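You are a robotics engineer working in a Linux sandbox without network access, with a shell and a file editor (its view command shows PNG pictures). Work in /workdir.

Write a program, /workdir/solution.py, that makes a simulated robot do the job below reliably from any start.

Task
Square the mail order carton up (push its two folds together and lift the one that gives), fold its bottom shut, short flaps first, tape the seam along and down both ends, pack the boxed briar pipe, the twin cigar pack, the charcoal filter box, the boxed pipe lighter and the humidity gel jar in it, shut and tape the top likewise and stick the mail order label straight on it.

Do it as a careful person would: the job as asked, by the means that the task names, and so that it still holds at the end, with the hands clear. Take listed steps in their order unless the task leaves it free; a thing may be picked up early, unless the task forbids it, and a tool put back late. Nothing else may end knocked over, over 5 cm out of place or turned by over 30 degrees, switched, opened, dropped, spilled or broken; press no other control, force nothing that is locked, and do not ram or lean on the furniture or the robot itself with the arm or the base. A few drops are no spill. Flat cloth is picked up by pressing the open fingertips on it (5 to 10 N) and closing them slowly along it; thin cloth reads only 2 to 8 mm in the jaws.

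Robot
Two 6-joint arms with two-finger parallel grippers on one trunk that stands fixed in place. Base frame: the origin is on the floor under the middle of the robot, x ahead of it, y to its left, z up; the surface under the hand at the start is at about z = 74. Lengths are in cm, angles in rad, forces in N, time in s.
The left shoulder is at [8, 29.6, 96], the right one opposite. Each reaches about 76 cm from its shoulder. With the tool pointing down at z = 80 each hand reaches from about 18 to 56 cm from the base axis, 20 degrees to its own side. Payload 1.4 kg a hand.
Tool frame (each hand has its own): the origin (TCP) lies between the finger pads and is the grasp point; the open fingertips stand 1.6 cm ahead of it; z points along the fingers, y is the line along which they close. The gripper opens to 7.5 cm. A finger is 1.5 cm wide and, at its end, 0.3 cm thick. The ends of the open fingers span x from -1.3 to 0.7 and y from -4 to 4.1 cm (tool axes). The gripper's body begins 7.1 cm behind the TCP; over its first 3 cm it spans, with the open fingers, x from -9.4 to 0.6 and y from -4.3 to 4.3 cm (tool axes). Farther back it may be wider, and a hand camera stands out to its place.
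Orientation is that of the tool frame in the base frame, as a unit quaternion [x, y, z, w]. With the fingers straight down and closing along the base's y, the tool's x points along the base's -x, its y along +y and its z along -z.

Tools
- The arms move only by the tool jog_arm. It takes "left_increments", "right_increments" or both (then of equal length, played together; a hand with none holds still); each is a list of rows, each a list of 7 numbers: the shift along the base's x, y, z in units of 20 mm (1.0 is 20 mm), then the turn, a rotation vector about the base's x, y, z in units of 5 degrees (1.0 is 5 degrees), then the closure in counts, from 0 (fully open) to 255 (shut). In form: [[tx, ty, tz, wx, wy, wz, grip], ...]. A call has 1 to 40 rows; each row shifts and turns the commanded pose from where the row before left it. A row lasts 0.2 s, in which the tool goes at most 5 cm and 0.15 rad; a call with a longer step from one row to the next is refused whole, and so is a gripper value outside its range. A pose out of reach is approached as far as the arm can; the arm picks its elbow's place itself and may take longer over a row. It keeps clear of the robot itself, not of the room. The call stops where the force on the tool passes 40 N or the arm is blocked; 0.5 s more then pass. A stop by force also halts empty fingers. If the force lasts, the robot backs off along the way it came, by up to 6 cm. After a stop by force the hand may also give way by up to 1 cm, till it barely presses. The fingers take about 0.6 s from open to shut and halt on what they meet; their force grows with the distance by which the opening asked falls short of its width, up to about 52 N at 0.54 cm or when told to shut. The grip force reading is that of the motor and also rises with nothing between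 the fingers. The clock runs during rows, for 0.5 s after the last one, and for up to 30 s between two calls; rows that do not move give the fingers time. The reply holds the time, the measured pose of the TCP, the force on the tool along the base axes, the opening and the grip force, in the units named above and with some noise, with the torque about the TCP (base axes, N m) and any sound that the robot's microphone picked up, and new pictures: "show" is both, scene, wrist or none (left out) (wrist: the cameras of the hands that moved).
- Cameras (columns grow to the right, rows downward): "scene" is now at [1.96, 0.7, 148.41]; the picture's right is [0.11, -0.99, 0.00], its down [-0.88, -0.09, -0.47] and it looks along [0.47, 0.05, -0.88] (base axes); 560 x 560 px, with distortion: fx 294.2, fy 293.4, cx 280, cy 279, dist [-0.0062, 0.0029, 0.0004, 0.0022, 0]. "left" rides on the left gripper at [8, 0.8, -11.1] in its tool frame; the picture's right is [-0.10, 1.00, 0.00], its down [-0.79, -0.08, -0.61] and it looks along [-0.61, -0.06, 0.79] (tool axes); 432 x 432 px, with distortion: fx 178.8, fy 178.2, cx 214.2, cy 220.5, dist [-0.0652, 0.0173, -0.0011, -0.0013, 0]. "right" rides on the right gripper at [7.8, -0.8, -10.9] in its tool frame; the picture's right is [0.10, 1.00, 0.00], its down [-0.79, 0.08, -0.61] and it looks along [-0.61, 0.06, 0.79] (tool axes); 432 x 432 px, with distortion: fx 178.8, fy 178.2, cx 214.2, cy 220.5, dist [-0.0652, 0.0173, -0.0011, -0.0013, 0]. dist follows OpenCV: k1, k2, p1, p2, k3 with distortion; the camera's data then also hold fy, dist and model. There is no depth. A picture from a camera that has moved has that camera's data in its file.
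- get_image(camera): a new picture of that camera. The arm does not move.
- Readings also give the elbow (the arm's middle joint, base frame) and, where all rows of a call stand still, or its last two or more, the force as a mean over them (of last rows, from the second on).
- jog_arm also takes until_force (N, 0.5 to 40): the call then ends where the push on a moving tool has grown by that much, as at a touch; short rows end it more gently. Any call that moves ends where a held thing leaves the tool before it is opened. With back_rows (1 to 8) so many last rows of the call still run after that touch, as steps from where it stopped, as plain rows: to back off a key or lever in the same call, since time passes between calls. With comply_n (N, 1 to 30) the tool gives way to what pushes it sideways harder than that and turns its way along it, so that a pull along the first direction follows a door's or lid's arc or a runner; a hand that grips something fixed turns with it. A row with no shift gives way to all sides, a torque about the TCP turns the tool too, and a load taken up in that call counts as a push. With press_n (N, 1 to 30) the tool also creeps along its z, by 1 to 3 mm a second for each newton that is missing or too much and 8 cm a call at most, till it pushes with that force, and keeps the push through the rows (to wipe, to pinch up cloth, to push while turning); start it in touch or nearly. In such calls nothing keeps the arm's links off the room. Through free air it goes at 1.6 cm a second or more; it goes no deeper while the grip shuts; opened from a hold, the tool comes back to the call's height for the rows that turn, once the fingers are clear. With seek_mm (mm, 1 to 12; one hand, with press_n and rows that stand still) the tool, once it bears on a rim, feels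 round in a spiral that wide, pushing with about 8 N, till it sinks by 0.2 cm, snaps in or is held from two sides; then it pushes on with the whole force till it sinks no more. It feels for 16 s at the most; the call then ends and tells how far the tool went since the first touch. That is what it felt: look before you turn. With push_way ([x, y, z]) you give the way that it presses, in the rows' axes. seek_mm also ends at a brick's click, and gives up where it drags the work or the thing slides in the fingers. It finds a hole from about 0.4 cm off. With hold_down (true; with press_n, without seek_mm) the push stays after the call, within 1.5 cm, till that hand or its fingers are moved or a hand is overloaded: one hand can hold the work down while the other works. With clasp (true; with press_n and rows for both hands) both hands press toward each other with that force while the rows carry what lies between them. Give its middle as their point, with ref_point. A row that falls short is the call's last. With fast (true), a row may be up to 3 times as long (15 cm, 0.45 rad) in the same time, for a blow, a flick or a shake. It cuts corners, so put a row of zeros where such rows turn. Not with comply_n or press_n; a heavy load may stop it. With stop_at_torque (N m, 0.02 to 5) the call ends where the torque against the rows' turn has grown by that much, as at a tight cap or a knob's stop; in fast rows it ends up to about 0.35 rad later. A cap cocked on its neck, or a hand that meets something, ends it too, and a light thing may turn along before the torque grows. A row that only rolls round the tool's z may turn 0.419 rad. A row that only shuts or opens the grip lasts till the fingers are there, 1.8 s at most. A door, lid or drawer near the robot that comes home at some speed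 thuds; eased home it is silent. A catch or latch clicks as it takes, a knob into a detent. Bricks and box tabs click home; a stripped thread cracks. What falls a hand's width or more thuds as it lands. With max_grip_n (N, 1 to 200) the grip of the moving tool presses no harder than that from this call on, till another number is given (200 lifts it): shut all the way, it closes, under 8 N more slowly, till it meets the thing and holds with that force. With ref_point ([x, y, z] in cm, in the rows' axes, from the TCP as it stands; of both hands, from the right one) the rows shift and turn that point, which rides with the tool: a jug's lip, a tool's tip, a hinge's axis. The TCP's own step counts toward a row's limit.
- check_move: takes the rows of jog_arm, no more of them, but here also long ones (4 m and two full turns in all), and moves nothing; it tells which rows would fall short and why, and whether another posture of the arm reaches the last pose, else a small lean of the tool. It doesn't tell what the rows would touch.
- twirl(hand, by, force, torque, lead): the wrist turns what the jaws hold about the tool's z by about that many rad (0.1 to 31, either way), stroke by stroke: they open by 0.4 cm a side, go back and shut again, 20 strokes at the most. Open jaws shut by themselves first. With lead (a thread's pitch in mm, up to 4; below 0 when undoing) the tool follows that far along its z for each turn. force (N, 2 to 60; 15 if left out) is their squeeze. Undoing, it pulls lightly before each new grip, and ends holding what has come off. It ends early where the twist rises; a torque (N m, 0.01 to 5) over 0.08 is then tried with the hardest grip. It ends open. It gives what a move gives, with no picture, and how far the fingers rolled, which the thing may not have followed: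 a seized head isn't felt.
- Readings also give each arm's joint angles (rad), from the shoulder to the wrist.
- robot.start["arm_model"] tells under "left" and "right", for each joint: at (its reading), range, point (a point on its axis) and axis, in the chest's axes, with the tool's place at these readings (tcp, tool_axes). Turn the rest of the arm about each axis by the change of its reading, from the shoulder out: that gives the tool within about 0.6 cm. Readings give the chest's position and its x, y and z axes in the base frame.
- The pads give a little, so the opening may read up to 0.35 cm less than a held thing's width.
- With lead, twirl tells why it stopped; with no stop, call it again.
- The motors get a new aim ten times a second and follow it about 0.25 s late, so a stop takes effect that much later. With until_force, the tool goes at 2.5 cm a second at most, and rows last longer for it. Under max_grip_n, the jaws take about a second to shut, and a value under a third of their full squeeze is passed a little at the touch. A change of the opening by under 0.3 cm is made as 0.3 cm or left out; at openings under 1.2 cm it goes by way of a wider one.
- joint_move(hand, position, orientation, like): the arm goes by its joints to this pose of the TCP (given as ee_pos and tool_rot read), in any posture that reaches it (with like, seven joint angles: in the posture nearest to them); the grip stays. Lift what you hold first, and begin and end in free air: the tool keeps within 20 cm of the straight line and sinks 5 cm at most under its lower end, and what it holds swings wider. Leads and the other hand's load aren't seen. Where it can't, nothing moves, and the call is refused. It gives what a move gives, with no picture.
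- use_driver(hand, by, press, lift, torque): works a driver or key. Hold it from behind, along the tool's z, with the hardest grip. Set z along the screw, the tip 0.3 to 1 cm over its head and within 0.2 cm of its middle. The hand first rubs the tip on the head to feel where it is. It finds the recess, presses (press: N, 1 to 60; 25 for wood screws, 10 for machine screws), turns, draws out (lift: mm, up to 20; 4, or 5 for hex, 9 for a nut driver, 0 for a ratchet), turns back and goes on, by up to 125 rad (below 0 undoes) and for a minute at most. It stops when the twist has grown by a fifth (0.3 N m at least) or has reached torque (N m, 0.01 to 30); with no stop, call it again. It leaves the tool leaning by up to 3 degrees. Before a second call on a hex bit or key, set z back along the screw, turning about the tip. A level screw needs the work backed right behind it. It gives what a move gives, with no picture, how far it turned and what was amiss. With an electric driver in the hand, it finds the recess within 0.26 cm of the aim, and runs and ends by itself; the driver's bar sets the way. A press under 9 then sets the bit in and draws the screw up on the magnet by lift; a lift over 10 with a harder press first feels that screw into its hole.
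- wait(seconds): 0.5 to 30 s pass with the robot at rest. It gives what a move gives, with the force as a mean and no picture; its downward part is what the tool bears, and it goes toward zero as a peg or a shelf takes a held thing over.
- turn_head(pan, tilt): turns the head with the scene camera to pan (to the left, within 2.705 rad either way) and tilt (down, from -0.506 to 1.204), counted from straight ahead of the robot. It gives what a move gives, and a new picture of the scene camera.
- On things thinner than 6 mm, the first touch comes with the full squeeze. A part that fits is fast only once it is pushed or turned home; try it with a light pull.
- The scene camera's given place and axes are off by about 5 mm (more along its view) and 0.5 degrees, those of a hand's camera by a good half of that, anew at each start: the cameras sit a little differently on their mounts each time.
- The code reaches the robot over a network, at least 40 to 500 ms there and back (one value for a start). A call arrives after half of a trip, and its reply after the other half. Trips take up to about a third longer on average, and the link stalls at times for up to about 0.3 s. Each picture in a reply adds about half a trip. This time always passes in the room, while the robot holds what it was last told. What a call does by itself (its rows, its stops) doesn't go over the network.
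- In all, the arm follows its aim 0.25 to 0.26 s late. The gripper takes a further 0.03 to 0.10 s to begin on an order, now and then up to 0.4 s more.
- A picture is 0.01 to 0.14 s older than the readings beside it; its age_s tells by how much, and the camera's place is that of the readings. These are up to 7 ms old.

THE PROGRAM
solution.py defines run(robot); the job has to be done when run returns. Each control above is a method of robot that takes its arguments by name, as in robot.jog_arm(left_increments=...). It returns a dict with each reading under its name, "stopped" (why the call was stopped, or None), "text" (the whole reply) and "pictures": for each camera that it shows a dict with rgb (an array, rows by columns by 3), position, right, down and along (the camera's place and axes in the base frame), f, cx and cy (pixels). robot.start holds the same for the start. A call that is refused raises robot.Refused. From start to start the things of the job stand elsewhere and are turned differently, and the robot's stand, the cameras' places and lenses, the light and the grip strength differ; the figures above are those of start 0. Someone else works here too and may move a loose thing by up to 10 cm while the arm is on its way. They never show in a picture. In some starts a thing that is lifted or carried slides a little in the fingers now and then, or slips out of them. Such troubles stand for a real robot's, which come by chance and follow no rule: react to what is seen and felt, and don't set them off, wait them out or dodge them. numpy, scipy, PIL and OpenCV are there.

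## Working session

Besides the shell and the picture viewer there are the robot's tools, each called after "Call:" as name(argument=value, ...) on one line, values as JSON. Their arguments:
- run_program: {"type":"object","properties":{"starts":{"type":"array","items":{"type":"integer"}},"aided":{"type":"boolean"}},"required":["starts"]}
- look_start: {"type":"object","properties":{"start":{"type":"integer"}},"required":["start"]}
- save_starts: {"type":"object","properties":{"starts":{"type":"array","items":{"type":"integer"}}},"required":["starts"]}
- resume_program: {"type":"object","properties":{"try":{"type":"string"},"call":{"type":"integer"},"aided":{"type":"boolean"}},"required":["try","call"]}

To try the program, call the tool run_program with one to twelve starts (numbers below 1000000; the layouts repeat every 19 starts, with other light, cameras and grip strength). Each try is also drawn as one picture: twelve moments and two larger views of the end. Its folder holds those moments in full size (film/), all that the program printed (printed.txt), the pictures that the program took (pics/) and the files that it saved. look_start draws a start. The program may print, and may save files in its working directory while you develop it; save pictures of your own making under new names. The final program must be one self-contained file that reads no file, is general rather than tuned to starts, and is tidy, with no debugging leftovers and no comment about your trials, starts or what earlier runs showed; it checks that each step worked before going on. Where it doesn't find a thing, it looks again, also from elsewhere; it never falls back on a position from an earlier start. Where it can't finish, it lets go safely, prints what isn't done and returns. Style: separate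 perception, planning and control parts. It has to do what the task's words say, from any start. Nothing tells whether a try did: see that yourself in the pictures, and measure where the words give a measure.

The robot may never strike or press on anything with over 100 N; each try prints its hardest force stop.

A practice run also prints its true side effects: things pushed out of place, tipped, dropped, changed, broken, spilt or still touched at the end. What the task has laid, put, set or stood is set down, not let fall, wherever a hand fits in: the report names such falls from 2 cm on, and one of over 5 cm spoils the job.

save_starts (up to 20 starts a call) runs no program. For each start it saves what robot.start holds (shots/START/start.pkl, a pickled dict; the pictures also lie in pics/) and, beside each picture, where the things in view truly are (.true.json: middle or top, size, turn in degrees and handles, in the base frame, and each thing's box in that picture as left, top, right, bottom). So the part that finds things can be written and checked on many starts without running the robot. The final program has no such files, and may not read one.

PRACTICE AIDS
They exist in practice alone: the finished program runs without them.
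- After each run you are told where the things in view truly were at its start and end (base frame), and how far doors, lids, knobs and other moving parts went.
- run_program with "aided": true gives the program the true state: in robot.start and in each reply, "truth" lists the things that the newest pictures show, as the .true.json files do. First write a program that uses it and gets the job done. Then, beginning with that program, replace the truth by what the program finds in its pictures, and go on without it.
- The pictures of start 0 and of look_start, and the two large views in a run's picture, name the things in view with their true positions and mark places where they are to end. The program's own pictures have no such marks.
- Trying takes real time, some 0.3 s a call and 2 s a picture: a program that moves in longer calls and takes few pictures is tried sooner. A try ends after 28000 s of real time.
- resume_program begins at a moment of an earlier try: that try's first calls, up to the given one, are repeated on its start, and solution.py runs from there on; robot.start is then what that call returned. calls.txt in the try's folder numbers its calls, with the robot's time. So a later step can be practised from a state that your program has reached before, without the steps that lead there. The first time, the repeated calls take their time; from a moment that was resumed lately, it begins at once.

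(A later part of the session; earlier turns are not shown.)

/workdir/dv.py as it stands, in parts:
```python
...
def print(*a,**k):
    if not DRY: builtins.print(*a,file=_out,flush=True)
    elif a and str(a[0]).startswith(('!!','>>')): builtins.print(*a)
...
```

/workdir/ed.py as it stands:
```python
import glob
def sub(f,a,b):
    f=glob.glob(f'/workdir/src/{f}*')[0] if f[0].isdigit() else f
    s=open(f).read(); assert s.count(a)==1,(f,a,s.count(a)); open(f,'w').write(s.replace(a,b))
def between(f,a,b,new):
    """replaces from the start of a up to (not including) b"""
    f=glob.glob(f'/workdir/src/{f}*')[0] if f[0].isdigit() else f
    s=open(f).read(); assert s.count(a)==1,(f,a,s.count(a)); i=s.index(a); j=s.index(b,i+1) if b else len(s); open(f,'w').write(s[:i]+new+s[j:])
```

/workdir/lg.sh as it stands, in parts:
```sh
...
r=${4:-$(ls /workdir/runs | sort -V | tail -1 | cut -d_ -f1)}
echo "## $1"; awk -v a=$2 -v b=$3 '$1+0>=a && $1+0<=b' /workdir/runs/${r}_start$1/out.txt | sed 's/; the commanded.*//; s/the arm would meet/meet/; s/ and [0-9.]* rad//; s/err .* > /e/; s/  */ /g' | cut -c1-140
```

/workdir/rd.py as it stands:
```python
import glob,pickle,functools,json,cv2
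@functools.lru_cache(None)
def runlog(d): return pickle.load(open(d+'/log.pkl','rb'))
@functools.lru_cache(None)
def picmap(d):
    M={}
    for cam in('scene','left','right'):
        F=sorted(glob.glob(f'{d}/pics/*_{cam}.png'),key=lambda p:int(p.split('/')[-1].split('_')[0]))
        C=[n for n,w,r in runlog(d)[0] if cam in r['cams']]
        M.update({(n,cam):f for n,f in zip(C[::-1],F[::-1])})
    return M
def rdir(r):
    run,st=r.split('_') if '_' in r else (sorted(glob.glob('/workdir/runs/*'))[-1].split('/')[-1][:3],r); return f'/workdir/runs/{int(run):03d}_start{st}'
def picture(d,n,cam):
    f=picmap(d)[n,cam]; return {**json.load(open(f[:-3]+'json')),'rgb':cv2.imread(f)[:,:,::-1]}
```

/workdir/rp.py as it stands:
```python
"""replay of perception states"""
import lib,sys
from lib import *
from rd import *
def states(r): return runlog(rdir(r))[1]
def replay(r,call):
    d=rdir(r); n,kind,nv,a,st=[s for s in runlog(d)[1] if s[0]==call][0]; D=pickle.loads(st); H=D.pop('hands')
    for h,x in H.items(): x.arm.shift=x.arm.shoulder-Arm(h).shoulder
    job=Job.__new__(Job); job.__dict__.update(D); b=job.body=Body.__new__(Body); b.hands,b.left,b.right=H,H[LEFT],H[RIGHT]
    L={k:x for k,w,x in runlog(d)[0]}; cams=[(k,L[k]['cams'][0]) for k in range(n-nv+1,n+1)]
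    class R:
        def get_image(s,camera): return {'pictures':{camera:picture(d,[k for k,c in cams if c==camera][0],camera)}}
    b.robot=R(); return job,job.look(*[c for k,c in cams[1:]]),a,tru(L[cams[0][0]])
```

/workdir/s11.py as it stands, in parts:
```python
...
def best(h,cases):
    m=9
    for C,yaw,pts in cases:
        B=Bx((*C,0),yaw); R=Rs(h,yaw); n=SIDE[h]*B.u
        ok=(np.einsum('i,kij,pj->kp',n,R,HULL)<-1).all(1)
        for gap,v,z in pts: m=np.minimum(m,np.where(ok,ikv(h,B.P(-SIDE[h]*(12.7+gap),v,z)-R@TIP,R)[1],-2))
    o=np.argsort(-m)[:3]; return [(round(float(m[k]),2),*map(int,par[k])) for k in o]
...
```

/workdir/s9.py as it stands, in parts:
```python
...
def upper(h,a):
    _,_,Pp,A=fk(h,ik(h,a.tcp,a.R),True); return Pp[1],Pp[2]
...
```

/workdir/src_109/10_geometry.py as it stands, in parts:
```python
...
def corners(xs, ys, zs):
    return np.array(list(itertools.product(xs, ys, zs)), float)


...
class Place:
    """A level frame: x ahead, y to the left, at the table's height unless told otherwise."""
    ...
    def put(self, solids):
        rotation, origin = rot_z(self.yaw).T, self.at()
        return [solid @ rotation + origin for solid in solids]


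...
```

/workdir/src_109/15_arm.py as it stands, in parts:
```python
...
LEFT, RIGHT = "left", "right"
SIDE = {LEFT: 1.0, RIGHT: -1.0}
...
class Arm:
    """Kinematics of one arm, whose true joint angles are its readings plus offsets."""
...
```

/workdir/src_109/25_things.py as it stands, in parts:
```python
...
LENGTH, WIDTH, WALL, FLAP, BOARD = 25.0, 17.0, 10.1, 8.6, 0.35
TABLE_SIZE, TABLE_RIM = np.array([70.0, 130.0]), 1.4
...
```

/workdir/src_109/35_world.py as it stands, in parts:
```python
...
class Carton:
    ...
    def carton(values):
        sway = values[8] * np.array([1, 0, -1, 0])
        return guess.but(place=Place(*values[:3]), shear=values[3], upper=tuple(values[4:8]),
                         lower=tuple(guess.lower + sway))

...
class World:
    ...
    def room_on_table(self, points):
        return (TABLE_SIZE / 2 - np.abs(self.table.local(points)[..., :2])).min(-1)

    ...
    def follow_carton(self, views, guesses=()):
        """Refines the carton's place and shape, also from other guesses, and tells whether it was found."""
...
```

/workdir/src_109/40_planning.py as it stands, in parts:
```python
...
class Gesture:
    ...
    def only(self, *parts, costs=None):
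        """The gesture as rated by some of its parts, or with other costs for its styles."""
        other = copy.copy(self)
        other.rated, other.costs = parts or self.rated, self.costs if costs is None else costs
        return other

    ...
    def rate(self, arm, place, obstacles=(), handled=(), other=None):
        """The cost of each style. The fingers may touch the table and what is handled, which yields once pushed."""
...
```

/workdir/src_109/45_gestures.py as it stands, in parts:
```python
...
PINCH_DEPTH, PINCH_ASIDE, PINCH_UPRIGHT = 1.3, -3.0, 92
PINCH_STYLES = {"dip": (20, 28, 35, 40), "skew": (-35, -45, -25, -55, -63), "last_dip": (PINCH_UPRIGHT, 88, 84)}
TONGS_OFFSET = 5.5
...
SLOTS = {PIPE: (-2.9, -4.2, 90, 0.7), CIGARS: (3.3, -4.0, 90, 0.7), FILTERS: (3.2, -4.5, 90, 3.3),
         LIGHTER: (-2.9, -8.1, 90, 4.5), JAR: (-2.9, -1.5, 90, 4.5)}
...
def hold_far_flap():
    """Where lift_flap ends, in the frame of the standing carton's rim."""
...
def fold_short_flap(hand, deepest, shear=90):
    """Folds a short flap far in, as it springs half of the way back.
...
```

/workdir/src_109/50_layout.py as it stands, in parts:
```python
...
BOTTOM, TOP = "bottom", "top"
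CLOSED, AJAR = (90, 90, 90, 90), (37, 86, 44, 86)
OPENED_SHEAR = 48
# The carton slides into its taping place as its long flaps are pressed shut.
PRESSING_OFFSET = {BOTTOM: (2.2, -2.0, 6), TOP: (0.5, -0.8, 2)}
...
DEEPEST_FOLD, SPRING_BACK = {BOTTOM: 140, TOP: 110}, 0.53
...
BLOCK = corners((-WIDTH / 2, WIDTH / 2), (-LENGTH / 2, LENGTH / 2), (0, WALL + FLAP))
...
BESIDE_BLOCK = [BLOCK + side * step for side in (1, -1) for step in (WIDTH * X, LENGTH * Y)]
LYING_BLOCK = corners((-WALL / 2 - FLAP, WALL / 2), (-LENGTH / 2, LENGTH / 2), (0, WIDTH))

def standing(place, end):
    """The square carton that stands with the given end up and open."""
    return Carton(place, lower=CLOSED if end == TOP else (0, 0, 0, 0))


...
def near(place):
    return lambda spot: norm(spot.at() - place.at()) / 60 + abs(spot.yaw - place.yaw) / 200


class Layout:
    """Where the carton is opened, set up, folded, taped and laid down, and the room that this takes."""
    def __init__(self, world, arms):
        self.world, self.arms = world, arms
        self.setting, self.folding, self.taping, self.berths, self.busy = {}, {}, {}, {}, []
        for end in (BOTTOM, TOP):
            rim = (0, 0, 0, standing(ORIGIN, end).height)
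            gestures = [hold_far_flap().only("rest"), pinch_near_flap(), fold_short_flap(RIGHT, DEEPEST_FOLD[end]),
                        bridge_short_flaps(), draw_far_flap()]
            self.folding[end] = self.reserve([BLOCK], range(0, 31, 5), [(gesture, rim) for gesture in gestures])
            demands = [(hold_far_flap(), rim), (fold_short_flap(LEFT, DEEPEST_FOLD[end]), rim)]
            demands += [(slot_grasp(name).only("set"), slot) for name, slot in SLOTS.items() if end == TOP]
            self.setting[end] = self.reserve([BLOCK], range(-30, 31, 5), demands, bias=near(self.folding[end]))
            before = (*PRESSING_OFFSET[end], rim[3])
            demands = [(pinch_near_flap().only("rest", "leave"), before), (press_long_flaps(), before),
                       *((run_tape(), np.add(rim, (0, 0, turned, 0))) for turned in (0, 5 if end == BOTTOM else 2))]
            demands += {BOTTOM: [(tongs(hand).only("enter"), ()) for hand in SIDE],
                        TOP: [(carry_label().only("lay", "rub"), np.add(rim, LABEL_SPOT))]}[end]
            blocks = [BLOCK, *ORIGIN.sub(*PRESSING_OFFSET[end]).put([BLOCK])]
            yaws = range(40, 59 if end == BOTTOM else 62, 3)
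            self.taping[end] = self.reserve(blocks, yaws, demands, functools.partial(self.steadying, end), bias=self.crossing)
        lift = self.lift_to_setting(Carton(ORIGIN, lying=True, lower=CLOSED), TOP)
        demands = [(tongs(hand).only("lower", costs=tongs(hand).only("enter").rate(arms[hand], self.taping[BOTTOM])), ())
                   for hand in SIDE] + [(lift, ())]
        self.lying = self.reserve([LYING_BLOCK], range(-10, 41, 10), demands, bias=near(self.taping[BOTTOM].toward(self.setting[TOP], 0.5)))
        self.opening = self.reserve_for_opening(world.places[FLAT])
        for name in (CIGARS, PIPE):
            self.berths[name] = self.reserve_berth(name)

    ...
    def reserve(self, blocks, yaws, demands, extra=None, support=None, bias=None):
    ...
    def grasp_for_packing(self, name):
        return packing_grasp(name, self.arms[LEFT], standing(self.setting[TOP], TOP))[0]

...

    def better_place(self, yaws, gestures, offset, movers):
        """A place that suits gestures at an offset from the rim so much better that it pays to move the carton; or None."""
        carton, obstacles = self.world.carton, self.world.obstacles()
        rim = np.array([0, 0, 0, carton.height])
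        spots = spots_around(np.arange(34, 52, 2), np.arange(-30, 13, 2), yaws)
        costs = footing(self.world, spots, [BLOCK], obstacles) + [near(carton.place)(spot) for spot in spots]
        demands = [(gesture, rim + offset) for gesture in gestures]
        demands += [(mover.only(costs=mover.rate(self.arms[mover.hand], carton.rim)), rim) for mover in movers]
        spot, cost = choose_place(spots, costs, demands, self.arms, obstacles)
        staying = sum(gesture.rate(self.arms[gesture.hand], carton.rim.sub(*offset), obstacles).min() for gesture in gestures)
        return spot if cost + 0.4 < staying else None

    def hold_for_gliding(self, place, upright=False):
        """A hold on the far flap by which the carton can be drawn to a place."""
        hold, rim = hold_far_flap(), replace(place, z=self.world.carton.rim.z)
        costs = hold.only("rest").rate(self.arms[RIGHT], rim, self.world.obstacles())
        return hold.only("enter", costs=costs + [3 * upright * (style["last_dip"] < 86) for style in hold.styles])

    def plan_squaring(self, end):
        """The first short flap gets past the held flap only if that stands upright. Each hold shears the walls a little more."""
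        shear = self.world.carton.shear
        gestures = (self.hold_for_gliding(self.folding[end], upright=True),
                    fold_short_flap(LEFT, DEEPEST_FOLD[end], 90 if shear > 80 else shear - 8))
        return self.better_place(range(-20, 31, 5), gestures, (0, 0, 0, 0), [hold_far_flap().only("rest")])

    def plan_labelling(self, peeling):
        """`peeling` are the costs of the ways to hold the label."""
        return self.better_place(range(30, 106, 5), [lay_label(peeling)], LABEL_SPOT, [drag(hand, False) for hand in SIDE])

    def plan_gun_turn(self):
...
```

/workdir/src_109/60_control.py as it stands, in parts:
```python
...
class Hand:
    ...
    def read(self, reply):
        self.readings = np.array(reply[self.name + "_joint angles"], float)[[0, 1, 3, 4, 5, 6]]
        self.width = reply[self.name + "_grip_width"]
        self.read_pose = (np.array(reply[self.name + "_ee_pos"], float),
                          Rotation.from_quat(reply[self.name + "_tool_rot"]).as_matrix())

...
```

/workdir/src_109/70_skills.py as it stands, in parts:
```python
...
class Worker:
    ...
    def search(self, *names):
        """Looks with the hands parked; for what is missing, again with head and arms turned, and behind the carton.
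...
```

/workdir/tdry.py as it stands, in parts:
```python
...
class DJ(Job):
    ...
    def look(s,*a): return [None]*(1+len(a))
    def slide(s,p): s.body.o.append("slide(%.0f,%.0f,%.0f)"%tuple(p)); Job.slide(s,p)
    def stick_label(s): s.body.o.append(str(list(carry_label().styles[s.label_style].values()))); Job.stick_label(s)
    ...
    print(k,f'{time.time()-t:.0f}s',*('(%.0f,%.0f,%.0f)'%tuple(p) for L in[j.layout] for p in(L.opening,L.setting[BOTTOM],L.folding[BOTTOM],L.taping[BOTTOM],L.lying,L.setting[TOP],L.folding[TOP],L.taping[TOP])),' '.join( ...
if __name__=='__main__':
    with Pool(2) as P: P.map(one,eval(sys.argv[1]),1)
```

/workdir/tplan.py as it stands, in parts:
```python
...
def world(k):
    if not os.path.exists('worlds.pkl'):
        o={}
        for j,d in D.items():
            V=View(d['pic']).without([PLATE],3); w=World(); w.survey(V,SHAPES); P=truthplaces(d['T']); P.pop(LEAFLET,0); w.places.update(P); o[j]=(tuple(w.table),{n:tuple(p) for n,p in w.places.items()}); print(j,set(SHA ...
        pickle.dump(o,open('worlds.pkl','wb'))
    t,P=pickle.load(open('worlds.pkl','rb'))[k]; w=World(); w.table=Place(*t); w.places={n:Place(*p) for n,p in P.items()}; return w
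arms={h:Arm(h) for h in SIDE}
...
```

```bash
cd /workdir && for s in 319 314 333 325; do echo "## $s"; sed -n '/===== 3/,/hold_near/p' runs/109_start$s/out.txt | sed 's/err .* > /e/; s/ e(.*//' | grep -v "release\|/go1" | cut -c1-100 | tail -n +6; done; export OMP_NUM_THREADS=1; cat > tsq.py <<'EOF'
from rp import *
def load(r,call,stage=3):
    job,views,a,T=replay(r,call)
    n,d,h=pickle.load(open(glob.glob(rdir(r)+f'/ck{stage}_*.pkl')[0],'rb')); job.layout=d['layout']; job.layout.world=job.world
    job.world.follow_carton(views,*a)
    return job
if __name__=='__main__':
    job=load('109_300',122); L=job.layout
    print(job.world.carton.rim, L.plan_squaring(BOTTOM), job.world.table, TABLE_SIZE)
EOF
python3 tsq.py; python3 m.py 140,140,400,340 1.6 4 109_300:113,122,124,131,133,140,149,158
```

```text
## 319
116 stand_up154 R(-0.3,-0.0,-0.4)w0.27  
117 stand_up161 R(0.2,0.2,0.3) W64 fb-7  
118 stand_up163 R(0.1,-0.5,0.1) fb5  
122   SEE 1 (45.4,-1.4,4.2) s62 [-1 -1  0  0]
122   plan move_open_207 r 1.4 20 -63 88
124   SEE 1 (45.5,-1.4,4.1) s62 [-1  0  0  1]
125 move_open_207/pinch222 R(-0.0,0.0,-1.2)  
126 move_open_207/pinch223 R(-0.2,-0.0,-0.5)w0.27  
127 glide179 R(0.4,0.2,0.7) W49 fb2  
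131   SEE 1 (47.1,-3.6,-1.3) s49 [ 0 -1  1  0]
131   plan fold_left_217 r 0.7 20 -55 88
133   SEE 1 (47.1,-3.6,-1.4) s49 [ 1 -1  0  0]
134 fold_left_217/pinch222 R(-0.1,-0.0,-0.2)  
135 fold_left_217/pinch223 R(-0.2,-0.0,-0.2)w0.27  
135   plan push_flap191 l 8.7 8 0
137   SEE 1 (47.3,-3.7,-1.7) s50 [ 1 -1  1  0]
138 push_flap192 L(0.0,-0.1,-0.0)  
139 push_flap195 L(0.3,-0.4,0.4) R(-0.4,0.3,-0.1) W81 lb10  
140 push_flap195 L(0.7,-0.6,-0.2) W100  
141 push_flap195 L(0.9,1.1,0.6)  
142 push_flap195 L(3.2,2.9,2.4)w0.40 R(-1.1,-0.2,-0.2) W80 lb18 fb2  
143 push_flap195 L(3.1,2.9,2.4) R(-1.1,-0.1,-0.1)  
144 push_flap195 L(3.0,2.8,2.3) R(-1.1,-0.1,-0.1)  
145 push_flap202 L(2.2,2.8,-2.3) R(-1.3,0.2,0.3) lb14  
145 PRINT Trouble: a flap did not fold.
146 attempt36/let_go246 L(0.1,0.3,-0.3) R(-0.1,0.2,0.0)  
147 attempt36/back_off255 L(0.9,0.5,-0.2)w2.77 R(-0.6,0.1,-0.1) W76 fb-3  
148 attempt36/back_off257 L(0.0,-0.1,-0.0) R(-0.4,0.2,-0.1) W69 lb6  
153   SEE 1 (44.1,-6.0,1.4) s68 [ 0  0 -1  6]
153   plan move_open_207 r 0.2 20 -63 92
155   SEE 1 (44.0,-6.0,1.6) s68 [ 0  0 -2  6]
156 move_open_207/pinch222 R(-0.1,-0.1,0.6)  
157 move_open_207/pinch223 R(-0.1,-0.1,0.2)w0.27  
158 glide179 R(0.2,-0.1,1.1) W66 fb4  
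162   SEE 1 (43.7,-6.7,-0.3) s64 [1 4 0 6]
162   plan fold_left_217 r 0.4 20 -55 92
164   SEE 1 (43.7,-6.7,-0.2) s64 [2 5 0 6]
165 fold_left_217/pinch222 R(-0.1,-0.0,0.4)  
166 fold_left_217/pinch223 R(-0.1,0.0,0.5)w0.27  
166   plan push_flap191 l 3.3 8 0
168   SEE 1 (43.6,-6.6,-0.4) s64 [ 2  7 -2  6]
169 push_flap192 L(0.1,-0.2,-0.3)  
170 push_flap195 L(0.0,-1.0,0.7) R(-0.2,0.3,0.4) W85 lb10  
171 push_flap195 L(0.2,-0.3,0.3) R(-0.2,0.4,0.5) lb21  
172 push_flap195 L(0.1,0.8,0.6) R(-0.2,0.2,0.4) W88 lb28  
173 push_flap195 L(0.7,0.0,0.2)w0.00 lb55  
174 push_flap195 L(1.9,0.3,0.6) R(-0.3,0.1,0.5) lb76  
175 push_flap195 L(2.8,-0.2,2.0) lb96 fb-4  
176 push_flap195 L(2.7,0.1,1.5) lb99 nt-3  
177 push_flap195 L(-1.5,1.3,-2.8) R(-0.2,-0.0,0.4) lb134  
178 push_flap195 L(0.0,-0.3,0.4) lb136  
179 push_flap202 L(0.3,-0.4,0.2) lb101 nt0  
180 glide179 L(0.1,-0.3,-0.2) R(-0.3,0.3,0.8) lb91 fb6  
181   SEE 1 (41.4,-18.4,-1.1) s88 [-3 -5  1 74]
181   plan hold_near_233 l 0.1 -82
## 314
175 stand_up154 R(-0.1,-0.0,-0.3)w0.28 W40  
176 stand_up161 R(0.6,-0.0,0.2) W64  
177 stand_up163 R(-1.1,-0.4,0.6) W61 fb4 nt4  
178 stand_up167 R(0.3,-0.2,0.9)  
182   SEE 1 (43.2,-3.4,2.8) s59 [ 0 -2  1  1]
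182   plan fold_left_217 r 0.3 20 -55 92
184   SEE 1 (43.2,-3.4,2.9) s59 [ 0 -1  2  1]
185 fold_left_217/pinch222 R(-0.1,0.0,0.1)  
186 fold_left_217/pinch223 R(0.0,0.0,0.1)w0.28  
186   plan push_flap191 l 0.5 8 0
188   SEE 1 (43.4,-3.3,2.3) s59 [ 0 -1  0  1]
189 push_flap192 L(0.1,-0.1,-0.3)  
190 push_flap195 L(0.1,-0.8,0.2) R(-0.3,0.3,0.0) W85 lb6  
191 push_flap195 L(0.2,0.2,-0.2) lb18  
192 push_flap195 L(0.1,0.9,0.2) lb26 fb-2  
193 push_flap195 L(0.7,0.4,-0.3)w0.00 W88 lb55  
194 push_flap195 L(1.9,0.5,0.2) lb79  
195 push_flap195 L(2.9,0.3,1.5) R(-0.5,-0.2,-0.0) lb103 nt-2  
196 push_flap195 L(0.5,0.4,-0.4) lb118  
197 push_flap195 L(0.6,-1.0,1.0) R(-0.1,-0.3,0.0) lb130  
198 push_flap195 L(0.0,-0.3,0.4) lb137  
199 push_flap202 L(-0.0,-0.2,-0.1) R(-0.2,0.0,0.1) lb93 nt1  
200 glide179 R(-0.2,0.2,0.6) lb89 fb6  
201   SEE 1 (41.6,-16.5,-2.0) s88 [ 0 -5  3 74]
201   plan hold_near_233 l 0.1 -82
## 333
193 stand_up154 R(-0.0,0.0,-0.4)w0.28 W43 fb-5  
194 stand_up161 R(0.6,0.1,0.1) W64  
195 stand_up163 R(-1.0,-0.4,0.5) W59 fb4 nt3  
196 stand_up167 R(0.3,-0.0,0.7)  
200   SEE 1 (43.8,-3.2,3.0) s57 [0 0 0 0]
200   plan fold_left_217 r 0.3 20 -63 92
202   SEE 1 (43.8,-3.2,2.9) s57 [-1  0  0  0]
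203 fold_left_217/pinch222 R(0.1,0.2,0.1)  
204 fold_left_217/pinch223 R(0.2,0.2,-0.0)w0.28  
204   plan push_flap191 l 0.7 8 0
206   SEE 1 (44.1,-3.1,2.0) s57 [ 0  0 -1  0]
207 push_flap192 L(0.0,0.0,-0.2)  
208 push_flap195 L(0.2,-0.8,0.3) R(-0.0,0.4,-0.1) W85 lb7  
209 push_flap195 L(0.3,0.1,-0.0) lb19  
210 push_flap195 L(0.1,1.0,0.4) lb26 fb-2  
211 push_flap195 L(0.9,0.4,-0.2)w0.00 R(0.0,0.1,-0.1) W88 lb54  
212 push_flap195 L(2.2,0.6,0.5) lb78  
213 push_flap195 L(3.1,0.4,1.7) lb101 nt-2  
214 push_flap195 L(2.3,0.7,0.8) lb110  
215 push_flap195 L(0.7,-1.1,1.4) R(0.1,-0.1,-0.1) lb128  
216 push_flap195 L(0.2,-0.3,0.4) lb137  
217 push_flap202 L(0.1,-0.2,0.0) lb90 nt1  
218 glide179 R(0.0,0.4,0.6) lb81 fb6  
219   SEE 1 (42.1,-16.5,-1.9) s87 [ 0 -6  1 74]
219   plan hold_near_233 l 0.1 -82
## 325
117 stand_up154 R(-0.2,0.1,-0.5)w0.28  
118 stand_up161 R(-0.1,0.0,0.5) W64  
119 stand_up163 R(-0.3,-0.2,0.2) fb4  
123   SEE 1 (44.7,-3.6,4.6) s62 [-3  3  0  1]
123   plan move_open_207 r 2.8 20 -63 88
125   SEE 1 (44.7,-3.6,4.5) s62 [-2  5  0  1]
126 move_open_207/pinch222 R(0.0,0.1,0.1)  
127 move_open_207/pinch223 R(0.0,0.1,-0.1)w0.28  
128 glide179 R(0.4,0.0,0.7) W68 fb4  
132   SEE 1 (44.0,-3.3,4.4) s64 [-2  3  0  0]
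132   plan fold_left_217 r 1.1 20 -63 88
134   SEE 1 (43.9,-3.3,4.5) s64 [-3  1  0  0]
135 fold_left_217/pinch222 R(-0.1,0.1,-0.4)  
136 fold_left_217/pinch223 R(-0.0,0.1,-0.3)w0.28  
136   plan push_flap191 l 0.7 8 0
138   SEE 1 (44.0,-3.3,4.4) s64 [-3  0  0  0]
139 push_flap192 L(0.1,-0.1,-0.2)  
140 push_flap195 L(0.2,-0.7,0.4) W85 lb7  
141 push_flap195 L(0.1,0.0,0.0) lb20  
142 push_flap195 L(-0.1,1.0,0.6) lb26  
143 push_flap195 L(0.6,0.1,0.0)w0.00 W89 lb55  
144 push_flap195 L(1.9,0.5,0.3) lb78  
145 push_flap195 L(2.4,0.4,1.3) lb103  
146 push_flap195 L(0.6,-0.8,1.1) R(-0.2,-0.2,-0.4) lb130  
147 push_flap195 L(0.1,-0.0,0.6) lb135  
148 push_flap202 L(-0.0,-0.0,0.2) lb88  
149 glide179 R(-0.2,0.3,0.8) lb80 fb3  
150   SEE 1 (44.2,-9.0,4.6) s88 [ 0 -3  2 73]
150   plan hold_near_233 l 0.4 -82
Place(x=np.float64(45.19803406250671), y=np.float64(-5.866782056795236), yaw=np.float64(4.416167090850442), z=np.float64(92.7)) Place(x=np.int64(42), y=np.int64(-10), yaw=0, z=74.0) Place(x=np.float64(63.651469983979354), y=np.float64(-24.447702245418267), yaw=np.float64(-7.812306768291354), z=74.0) [ 70. 130.]
(640, 1664, 3)
```

View /workdir/v/a.png

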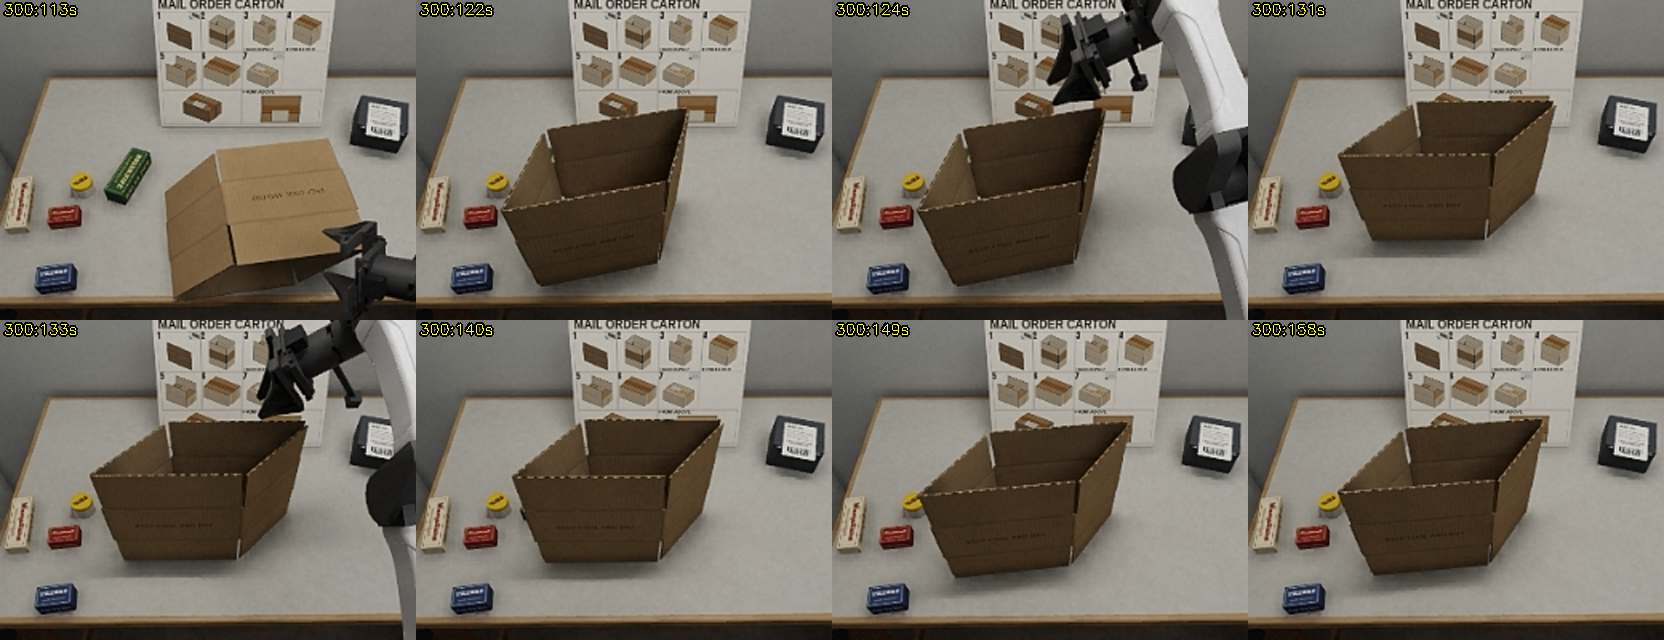

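```bash
cd /workdir && cat > tmv.py <<'EOF'
import re,glob,sys
for run in sys.argv[1:]:
  for f in sorted(glob.glob(f'runs/{run}_start*/out.txt')):
    t=open(f).read(); k=int(f.split('start')[1].split('/')[0])
    for st in (3,11):
        m=re.search(rf'===== {st} .*?(hold_near|END)',t,re.S)
        if not m: continue
        o=[]; last=None
        for l in m[0].split('\n'):
            s=re.search(r'SEE 1 (\S+) (s\d+) ',l)
            if s: last=s[1]+s[2]
            p=re.search(r'plan (move_open|fold_left|push_flap)\S* \w (\S+) (.*)',l)
            if p: o.append((f'{last} ' if p[1]!='push_flap' else '')+f'{p[1][0].upper()}{p[2]}'+(f'/{p[3].split()[-1]}' if p[1]!='push_flap' else ''))
            if 'Trouble' in l: o.append('XX')
        costs=[float(x) for x in re.findall(r'[MFP]([\d.]+)',' '.join(o))]
        if costs and (max(costs)>.65 or 'XX' in o or 'M' in ' '.join(o)): print(run,k,f'L{k%19}',st,' '.join(o)[:200])
EOF
python3 tmv.py 097 098 099 100 101 102 103 109
```

```text
101 253 L6 3 (41.0,-5.7,-0.6)s61 M0.1/92 (40.4,-3.1,4.4)s69 F0.1/92 P0.2
101 257 L10 3 (43.5,-2.9,2.3)s60 F0.3/92 P1.0
101 262 L15 3 (44.7,-1.6,4.6)s62 M0.7/88 (44.5,-4.1,-1.4)s49 F0.3/88 P3.3 XX (42.2,-8.8,0.5)s76 F0.4/92 P0.8
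102 264 L17 11 None F0.0/92 P0.1 XX (32.1,-4.0,-14.4)s92 F0.0/92 P0.0 XX (31.9,-5.3,-14.1)s92 F0.0/92 P0.0 XX (30.8,-6.6,-13.2)s92 F0.0/92 P0.1 XX (30.0,-8.3,-13.2)s92 F0.0/92 P0.0 XX
102 276 L10 3 (44.7,-3.3,3.7)s59 F1.2/88 P0.9 XX (44.7,-5.1,3.5)s72 M1.7/88 (45.4,-5.3,-0.2)s58 F0.4/92 P5.6 XX (44.7,-9.1,-0.1)s84 M0.4/92 (43.4,-8.7,-3.6)s82 F0.1/92 P5.7
102 276 L10 11 None M0.1/92 (45.6,-1.6,-0.0)s91 F0.1/92 P0.0 XX (45.6,-2.8,0.0)s91 F0.1/92 P0.0 XX (46.0,-4.0,-0.2)s91 F0.1/92 P0.0 XX (46.2,-5.2,-0.3)s91 F0.1/92 P0.0 XX (46.3,-6.5,-0.2)s91 F0.1/92 P0.0 XX
103 280 L14 3 (41.8,-5.3,-0.3)s59 F0.2/92 P0.7
103 281 L15 3 (44.7,-1.2,3.7)s60 M0.5/88 (44.6,-3.7,-2.2)s50 F0.2/92 P6.1
103 287 L2 3 (44.9,-3.5,4.4)s60 M2.7/88 (44.1,-2.9,4.7)s62 F1.2/88 P0.7
103 295 L10 3 (44.7,-3.3,4.1)s59 F1.6/88 P0.8
109 300 L15 3 (45.9,-1.8,4.4)s62 M3.4/88 (51.6,-5.2,-7.5)s46 F1.3/88 P30.9 XX (51.6,-5.7,-7.8)s51 M0.5/88 (49.7,-4.1,-1.6)s48 F4.1/88 P13.7 XX (50.2,-4.3,-2.3)s52 M3.5/88 (51.3,-4.2,-1.8)s47 F5.8/88 P17.8 XX (51.9,
109 319 L15 3 (45.4,-1.4,4.2)s62 M1.4/88 (47.1,-3.6,-1.3)s49 F0.7/88 P8.7 XX (44.1,-6.0,1.4)s68 M0.2/92 (43.7,-6.7,-0.3)s64 F0.4/92 P3.3
109 325 L2 3 (44.7,-3.6,4.6)s62 M2.8/88 (44.0,-3.3,4.4)s64 F1.1/88 P0.7
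109 333 L10 3 (43.8,-3.2,3.0)s57 F0.3/92 P0.7
```

```bash
cd /workdir && cat > e.py <<'EOF'
from ed import *
sub('50','''            self.setting[end] = self.reserve([BLOCK], range(-30, 31, 5), demands, bias=near(self.folding[end]))
''','''            self.setting[end] = self.reserve([BLOCK], range(-30, 31, 5), demands, support=FOOTING, bias=near(self.folding[end]))
''')
sub('50','''LYING_BLOCK =''','''# The open carton may stand right at the table's near edge, where both hands reach it best.
FOOTING = corners((2 - WIDTH / 2, WIDTH / 2), (-LENGTH / 2, LENGTH / 2), (0,))
LYING_BLOCK =''')
sub('50','''    def better_place(self, yaws, gestures, offset, movers):
''','''    def better_place(self, yaws, gestures, offset, movers, effort=0.4):
''')
sub('50','''cost + 0.4 < staying''','''cost + effort < staying''')
between('50','    def plan_squaring(self, end):','    def plan_labelling','''    def plan_squaring(self, end):
        """The first short flap gets past the held flap only if that stands upright.

        Walls that are not yet square shear more as the carton is moved, so that is a last resort.
        """
        shear = self.world.carton.shear
        shear, effort = (90, 0.4) if shear > 80 else (shear, 5)
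        gestures = self.hold_for_gliding(self.folding[end], upright=True), fold_short_flap(LEFT, DEEPEST_FOLD[end], shear)
        return self.better_place(range(-20, 31, 5), gestures, (0, 0, 0, 0), [hold_far_flap().only("rest")], effort)

''')
EOF
python3 e.py; cat tplan.py | head -30; cat > tset.py <<'EOF'
import sys
from tplan import *
from multiprocessing import Pool
def one(k):
    w=world(k); arms={h:Arm(h) for h in SIDE}; L=Layout(w,arms); o=[]
    for end,dx,sh in((BOTTOM,1.0,60),(TOP,0.5,90)):
        rim=standing(L.setting[end].sub(dx),end).rim
        o.append('F%.1f P%.1f room%.1f'%(hold_far_flap().only('enter',costs=hold_far_flap().costs+[3*(s['last_dip']<86) for s in hold_far_flap().styles]).rate(arms[RIGHT],rim).min(),fold_short_flap(LEFT,DEEPEST_FOLD[end],sh).rate(arms[LEFT],rim).min(),w.room_on_table(L.setting[end].put([BLOCK])[0]).min()))
    print(k,*('(%.0f,%.0f,%.0f)'%tuple(p) for p in(L.opening,L.setting[BOTTOM],L.lying,L.setting[TOP])),*o,'slots',*('%.1f'%L.grasp_for_packing(n).costs.min() for n in SLOTS),flush=True)
if __name__=='__main__':
    with Pool(2) as P: P.map(one,eval(sys.argv[1]),1)
EOF
export OMP_NUM_THREADS=1; SRC=src_109 python3 tset.py '[2,5,6,10,14,15,16,3]'; echo; time python3 tset.py '[2,5,6,10,14,15,16,3]'
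```

```text
from tfind import *
import os
def world(k):
    if not os.path.exists('worlds.pkl'):
        o={}
        for j,d in D.items():
            V=View(d['pic']).without([PLATE],3); w=World(); w.survey(V,SHAPES); P=truthplaces(d['T']); P.pop(LEAFLET,0); w.places.update(P); o[j]=(tuple(w.table),{n:tuple(p) for n,p in w.places.items()}); print(j,set(SHAPES)-set(w.places))
        pickle.dump(o,open('worlds.pkl','wb'))
    t,P=pickle.load(open('worlds.pkl','rb'))[k]; w=World(); w.table=Place(*t); w.places={n:Place(*p) for n,p in P.items()}; return w
arms={h:Arm(h) for h in SIDE}
def chart(G,H,yaws,xs=range(48,30,-3),ys=range(8,-26,-3)):
    for x in xs:
        print(x,' | '.join(''.join((lambda c:'#' if c>3 else '+' if c>=.95 else str(int(c*10)))(sum((g.postures(arms[g.hand],[Place(x,y,yaw,74+H)],range(len(g.ways)))[1][0]).min() for g in G)) for y in ys) for yaw in yaws))
if __name__=='__main__':
    world(0)
    for H in(18.7,10.3):
        print('fold',H,(0,10,20,30,40)); chart([hold_far_flap(),fold_short_flap(LEFT,140),fold_short_flap(RIGHT,140),pinch_near_flap(),bridge_short_flaps(),draw_far_flap()],H,(0,10,20,30,40))
        print('tape',H,(30,40,50,60,70)); chart([pinch_near_flap().only('rest','leave'),press_long_flaps(),run_tape(gun_grip())],H,(30,40,50,60,70))
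    print('tongs'); chart([tongs(h) for h in SIDE],0,(10,30,40,50,60))
5 (50,-6,0) (42,-6,5) (50,-4,20) (40,0,5) F0.3 P0.5 room3.3 F0.0 P0.0 room1.7 slots 0.2 0.7 0.3 0.2 0.2
2 (46,8,-10) (44,-8,5) (50,-8,10) (42,10,5) F4.0 P0.7 room2.2 F0.1 P0.1 room1.7 slots 0.2 1.3 0.2 0.2 0.1
6 (44,4,20) (40,-10,0) (48,-4,30) (40,0,0) F0.1 P0.7 room2.9 F0.0 P0.0 room1.8 slots 0.2 1.0 0.3 0.2 0.3
10 (46,-6,0) (44,-10,5) (50,-12,10) (46,2,0) F6.0 P2.7 room0.9 F0.1 P0.2 room1.1 slots 0.2 2.5 0.5 0.2 0.5
14 (48,4,-5) (40,-10,0) (50,0,30) (42,2,5) F0.1 P0.7 room1.8 F0.1 P0.0 room2.0 slots 0.2 0.9 0.3 0.2 0.3
15 (46,-6,0) (44,-8,5) (50,-14,10) (44,0,0) F4.0 P0.7 room1.3 F0.1 P0.0 room1.2 slots 0.2 2.0 0.4 0.2 0.5
3 (46,8,-10) (38,-12,0) (44,-4,30) (34,-2,10) F0.1 P0.1 room2.2 F0.0 P0.0 room2.1 slots 0.2 0.3 0.2 0.2 0.1
16 (44,-4,10) (36,-14,0) (44,-8,20) (40,0,10) F0.1 P0.0 room3.0 F0.1 P0.0 room2.2 slots 0.2 0.5 0.3 0.2 0.1

5 (50,-6,0) (40,-8,5) (50,-6,30) (40,-6,5) F0.2 P0.1 room1.1 F0.0 P0.0 room1.3 slots 0.2 0.7 0.4 0.2 0.5
2 (46,4,-10) (42,-10,5) (50,-8,10) (40,6,5) F2.0 P0.1 room0.0 F0.1 P0.0 room-0.6 slots 0.2 1.0 0.2 0.2 0.1
10 (46,6,-10) (42,-10,0) (50,-14,10) (44,0,0) F0.1 P2.8 room-0.2 F0.1 P0.0 room-0.4 slots 0.2 2.0 0.4 0.2 0.5
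6 (44,4,20) (38,-12,0) (50,0,30) (40,0,10) F0.1 P0.1 room1.1 F0.1 P0.0 room-0.0 slots 0.2 0.5 0.3 0.2 0.1
15 (46,-6,0) (42,-10,0) (50,-10,10) (44,6,5) F0.1 P2.8 room0.5 F0.1 P0.0 room-0.5 slots 0.2 1.2 0.3 0.2 0.3
14 (48,4,-5) (38,-12,0) (50,-4,30) (40,0,5) F0.1 P0.1 room-0.1 F0.0 P0.0 room0.2 slots 0.2 0.7 0.3 0.2 0.2
3 (46,8,-10) (38,-12,0) (44,-4,30) (34,-2,5) F0.1 P0.1 room2.2 F0.0 P0.0 room1.0 slots 0.2 0.4 0.3 0.2 0.1
16 (44,-4,10) (36,-14,0) (44,-14,20) (34,-6,-5) F0.1 P0.0 room3.0 F0.0 P0.0 room0.2 slots 0.2 0.6 0.3 0.2 0.2
real	1m37.611s
user	2m53.020s
sys	0m6.769s
```

```bash
cd /workdir && cat > e.py <<'EOF'
from ed import *
sub('50','''            demands = [(hold_far_flap(), rim), (fold_short_flap(LEFT, DEEPEST_FOLD[end]), rim)]
''','''            beyond = np.add(rim, (SETTING_DRIFT[end], 0, 0, 0))
            demands = [(hold_far_flap(), beyond), (fold_short_flap(LEFT, DEEPEST_FOLD[end], STANDING_SHEAR[end]), beyond)]
''')
sub('50','''OPENED_SHEAR = 48
''','''OPENED_SHEAR, STANDING_SHEAR = 48, {BOTTOM: 60, TOP: 90}
# The tall carton hangs askew from its flap, and so comes to stand a little farther off.
SETTING_DRIFT = {BOTTOM: 1.0, TOP: 0.0}
''')
EOF
python3 e.py; export OMP_NUM_THREADS=1; time python3 tset.py 'range(19)' | sort -n
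```

```text
0 (42,4,0) (34,-14,0) (40,-4,30) (36,0,15) F0.0 P0.0 room4.7 F0.0 P0.0 room7.1 slots 0.2 0.3 0.2 0.2 0.1
1 (50,-4,-5) (34,-16,0) (40,-4,30) (34,-2,5) F0.1 P0.0 room6.7 F0.0 P0.0 room3.8 slots 0.2 0.4 0.3 0.2 0.1
2 (46,4,-10) (42,-10,5) (50,-8,10) (40,6,5) F2.0 P0.1 room0.0 F0.1 P0.0 room-0.6 slots 0.2 1.0 0.2 0.2 0.1
3 (46,8,-5) (36,-12,0) (44,-4,30) (34,-2,5) F0.0 P0.0 room0.3 F0.0 P0.0 room1.0 slots 0.2 0.4 0.3 0.2 0.1
4 (42,10,0) (34,-14,0) (40,-4,30) (34,0,5) F0.0 P0.0 room5.8 F0.0 P0.0 room1.7 slots 0.2 0.4 0.2 0.2 0.1
5 (50,-6,0) (40,-8,5) (50,-6,30) (40,-6,5) F0.2 P0.1 room1.1 F0.0 P0.0 room1.3 slots 0.2 0.7 0.4 0.2 0.5
6 (44,4,20) (38,-8,5) (50,0,30) (40,0,10) F0.1 P0.0 room-0.3 F0.1 P0.0 room-0.0 slots 0.2 0.5 0.3 0.2 0.1
7 (42,6,20) (36,-12,0) (46,-4,30) (36,-4,5) F0.0 P0.0 room1.1 F0.0 P0.0 room2.6 slots 0.2 0.4 0.3 0.2 0.1
8 (46,6,-10) (36,-14,0) (48,-4,30) (38,-2,5) F0.1 P0.0 room0.1 F0.0 P0.0 room0.1 slots 0.2 0.5 0.3 0.2 0.1
9 (40,12,5) (34,-10,5) (40,-4,30) (34,-2,15) F0.0 P0.0 room5.1 F0.0 P0.0 room2.4 slots 0.2 0.3 0.2 0.2 0.1
10 (46,6,-10) (42,-12,5) (50,-14,10) (44,0,0) F3.8 P0.3 room-0.6 F0.1 P0.0 room-0.4 slots 0.2 2.0 0.4 0.2 0.5
11 (46,10,-5) (34,-12,0) (40,-4,30) (36,2,10) F0.0 P0.0 room7.2 F0.0 P0.0 room6.8 slots 0.2 0.4 0.2 0.2 0.1
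12 (46,0,-10) (34,-14,0) (42,-6,30) (34,-2,15) F0.0 P0.0 room9.6 F0.0 P0.0 room5.2 slots 0.2 0.3 0.2 0.2 0.1
13 (46,8,-5) (34,-14,0) (40,-4,30) (34,0,5) F0.0 P0.0 room6.0 F0.0 P0.0 room5.0 slots 0.2 0.4 0.2 0.2 0.1
14 (48,4,-5) (38,-12,0) (50,-4,30) (40,0,5) F0.1 P0.1 room-0.1 F0.0 P0.0 room0.2 slots 0.2 0.7 0.3 0.2 0.2
15 (48,-14,0) (42,-10,5) (50,-10,10) (44,6,5) F2.0 P0.1 room-0.5 F0.1 P0.0 room-0.5 slots 0.2 1.2 0.3 0.2 0.3
16 (50,-2,-5) (34,-12,0) (44,-14,20) (34,-6,-5) F0.0 P0.0 room0.6 F0.0 P0.0 room0.2 slots 0.2 0.6 0.3 0.2 0.2
17 (48,-4,-30) (34,-16,0) (38,-6,30) (34,-6,0) F0.1 P0.0 room9.9 F0.0 P0.0 room4.6 slots 0.2 0.4 0.3 0.2 0.1
18 (44,6,5) (34,-14,0) (44,-8,30) (34,-2,15) F0.0 P0.0 room1.2 F0.0 P0.0 room-0.3 slots 0.2 0.3 0.2 0.2 0.1
real	4m30.461s
user	8m27.979s
sys	0m16.981s
```

```bash
cd /workdir && export OMP_NUM_THREADS=1; python3 - <<'EOF'
from tplan import *
H=hold_far_flap(); H=H.only('enter',costs=H.costs+[3*(s['last_dip']<86) for s in H.styles]); Lf=fold_short_flap(LEFT,140,60)
for yaw in (-2.5,0,2.5,5):
    print('yaw',yaw,'y=',list(range(-14,1,2)))
    for x in (40,41,42,43,44,45):
        print(x,'  '.join('%3.1f/%3.1f'%(min(H.rate(arms[RIGHT],Place(x,y,yaw,92.7)).min(),9.9),min(Lf.rate(arms[LEFT],Place(x,y,yaw,92.7)).min(),9.9)) for y in range(-14,1,2)))
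EOF
```

```text
yaw -2.5 y= [-14, -12, -10, -8, -6, -4, -2, 0]
40 0.1/2.8  0.0/0.9  0.0/1.1  0.0/1.5  0.0/2.0  0.0/2.6  0.0/3.3  0.0/4.2
41 0.2/3.8  0.1/2.8  0.0/1.7  0.0/2.1  0.0/2.6  0.0/3.3  0.0/4.1  0.1/5.2
42 0.3/4.9  0.1/3.7  0.1/2.8  0.1/3.0  0.1/3.6  0.1/4.4  0.1/5.5  0.1/6.8
43 0.4/6.1  0.1/5.1  0.1/5.6  0.1/5.5  0.1/6.1  0.1/7.6  0.1/9.5  0.1/9.9
44 0.7/7.6  0.2/6.3  0.1/6.9  0.1/7.7  0.1/8.6  0.1/9.7  0.1/9.9  0.1/9.9
45 1.1/9.3  0.3/7.7  0.1/8.4  0.1/9.2  0.1/9.9  0.1/9.9  0.1/9.9  0.1/9.9
yaw 0 y= [-14, -12, -10, -8, -6, -4, -2, 0]
40 0.4/0.4  0.1/0.2  0.1/0.4  0.0/0.7  0.0/1.0  0.0/1.5  0.0/2.1  0.1/2.8
41 0.6/2.8  0.2/0.4  0.1/0.7  0.1/0.9  0.1/1.3  0.1/1.9  0.1/2.5  0.1/3.3
42 0.8/3.7  0.3/2.7  0.1/1.0  0.1/1.3  0.1/1.8  0.1/2.4  0.1/3.1  0.1/4.0
43 1.3/4.8  0.5/3.7  0.1/2.8  0.1/2.0  0.1/2.5  0.1/3.2  0.1/4.0  0.1/5.1
44 2.1/6.0  0.8/4.8  0.2/3.8  0.1/3.1  0.1/3.7  0.1/4.5  0.1/5.7  0.1/7.5
45 3.7/7.5  1.4/6.1  0.4/5.4  0.3/6.1  0.2/7.0  0.2/8.0  0.2/9.3  0.2/9.9
yaw 2.5 y= [-14, -12, -10, -8, -6, -4, -2, 0]
40 0.9/0.1  0.4/0.0  0.1/0.1  0.1/0.2  0.1/0.4  0.1/0.8  0.1/1.2  0.1/1.8
41 1.3/0.4  0.6/0.1  0.2/0.2  0.1/0.3  0.1/0.6  0.1/1.0  0.1/1.5  0.1/2.1
42 1.8/2.7  1.0/0.3  0.3/0.3  0.1/0.5  0.1/0.8  0.1/1.3  0.1/1.8  0.1/2.5
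43 2.9/3.6  1.6/2.7  0.6/0.5  0.1/0.8  0.1/1.2  0.1/1.6  0.1/2.3  0.1/3.0
44 5.7/4.7  2.6/3.6  1.0/2.7  0.3/1.2  0.3/1.6  0.2/2.2  0.2/2.9  0.2/3.8
45 6.9/6.0  5.3/4.7  2.4/3.7  0.9/2.9  0.5/2.4  0.5/3.1  0.4/4.0  0.4/5.2
yaw 5 y= [-14, -12, -10, -8, -6, -4, -2, 0]
40 1.7/0.0  1.0/0.0  0.4/0.0  0.1/0.0  0.1/0.1  0.1/0.3  0.1/0.6  0.1/1.1
41 2.3/0.1  1.5/0.0  0.7/0.0  0.2/0.1  0.1/0.2  0.1/0.4  0.1/0.8  0.1/1.3
42 3.4/0.4  2.4/0.1  1.3/0.0  0.4/0.1  0.1/0.3  0.1/0.6  0.1/1.0  0.1/1.5
43 6.4/2.7  3.9/0.3  2.0/0.1  0.8/0.2  0.3/0.5  0.3/0.8  0.3/1.2  0.3/1.8
44 7.7/3.6  6.4/2.6  4.9/0.3  1.9/0.4  0.8/0.7  0.5/1.1  0.5/1.6  0.5/2.2
45 9.1/4.7  7.8/3.6  6.1/2.7  4.1/0.7  3.0/1.0  1.4/1.4  0.8/2.0  0.8/2.8
```

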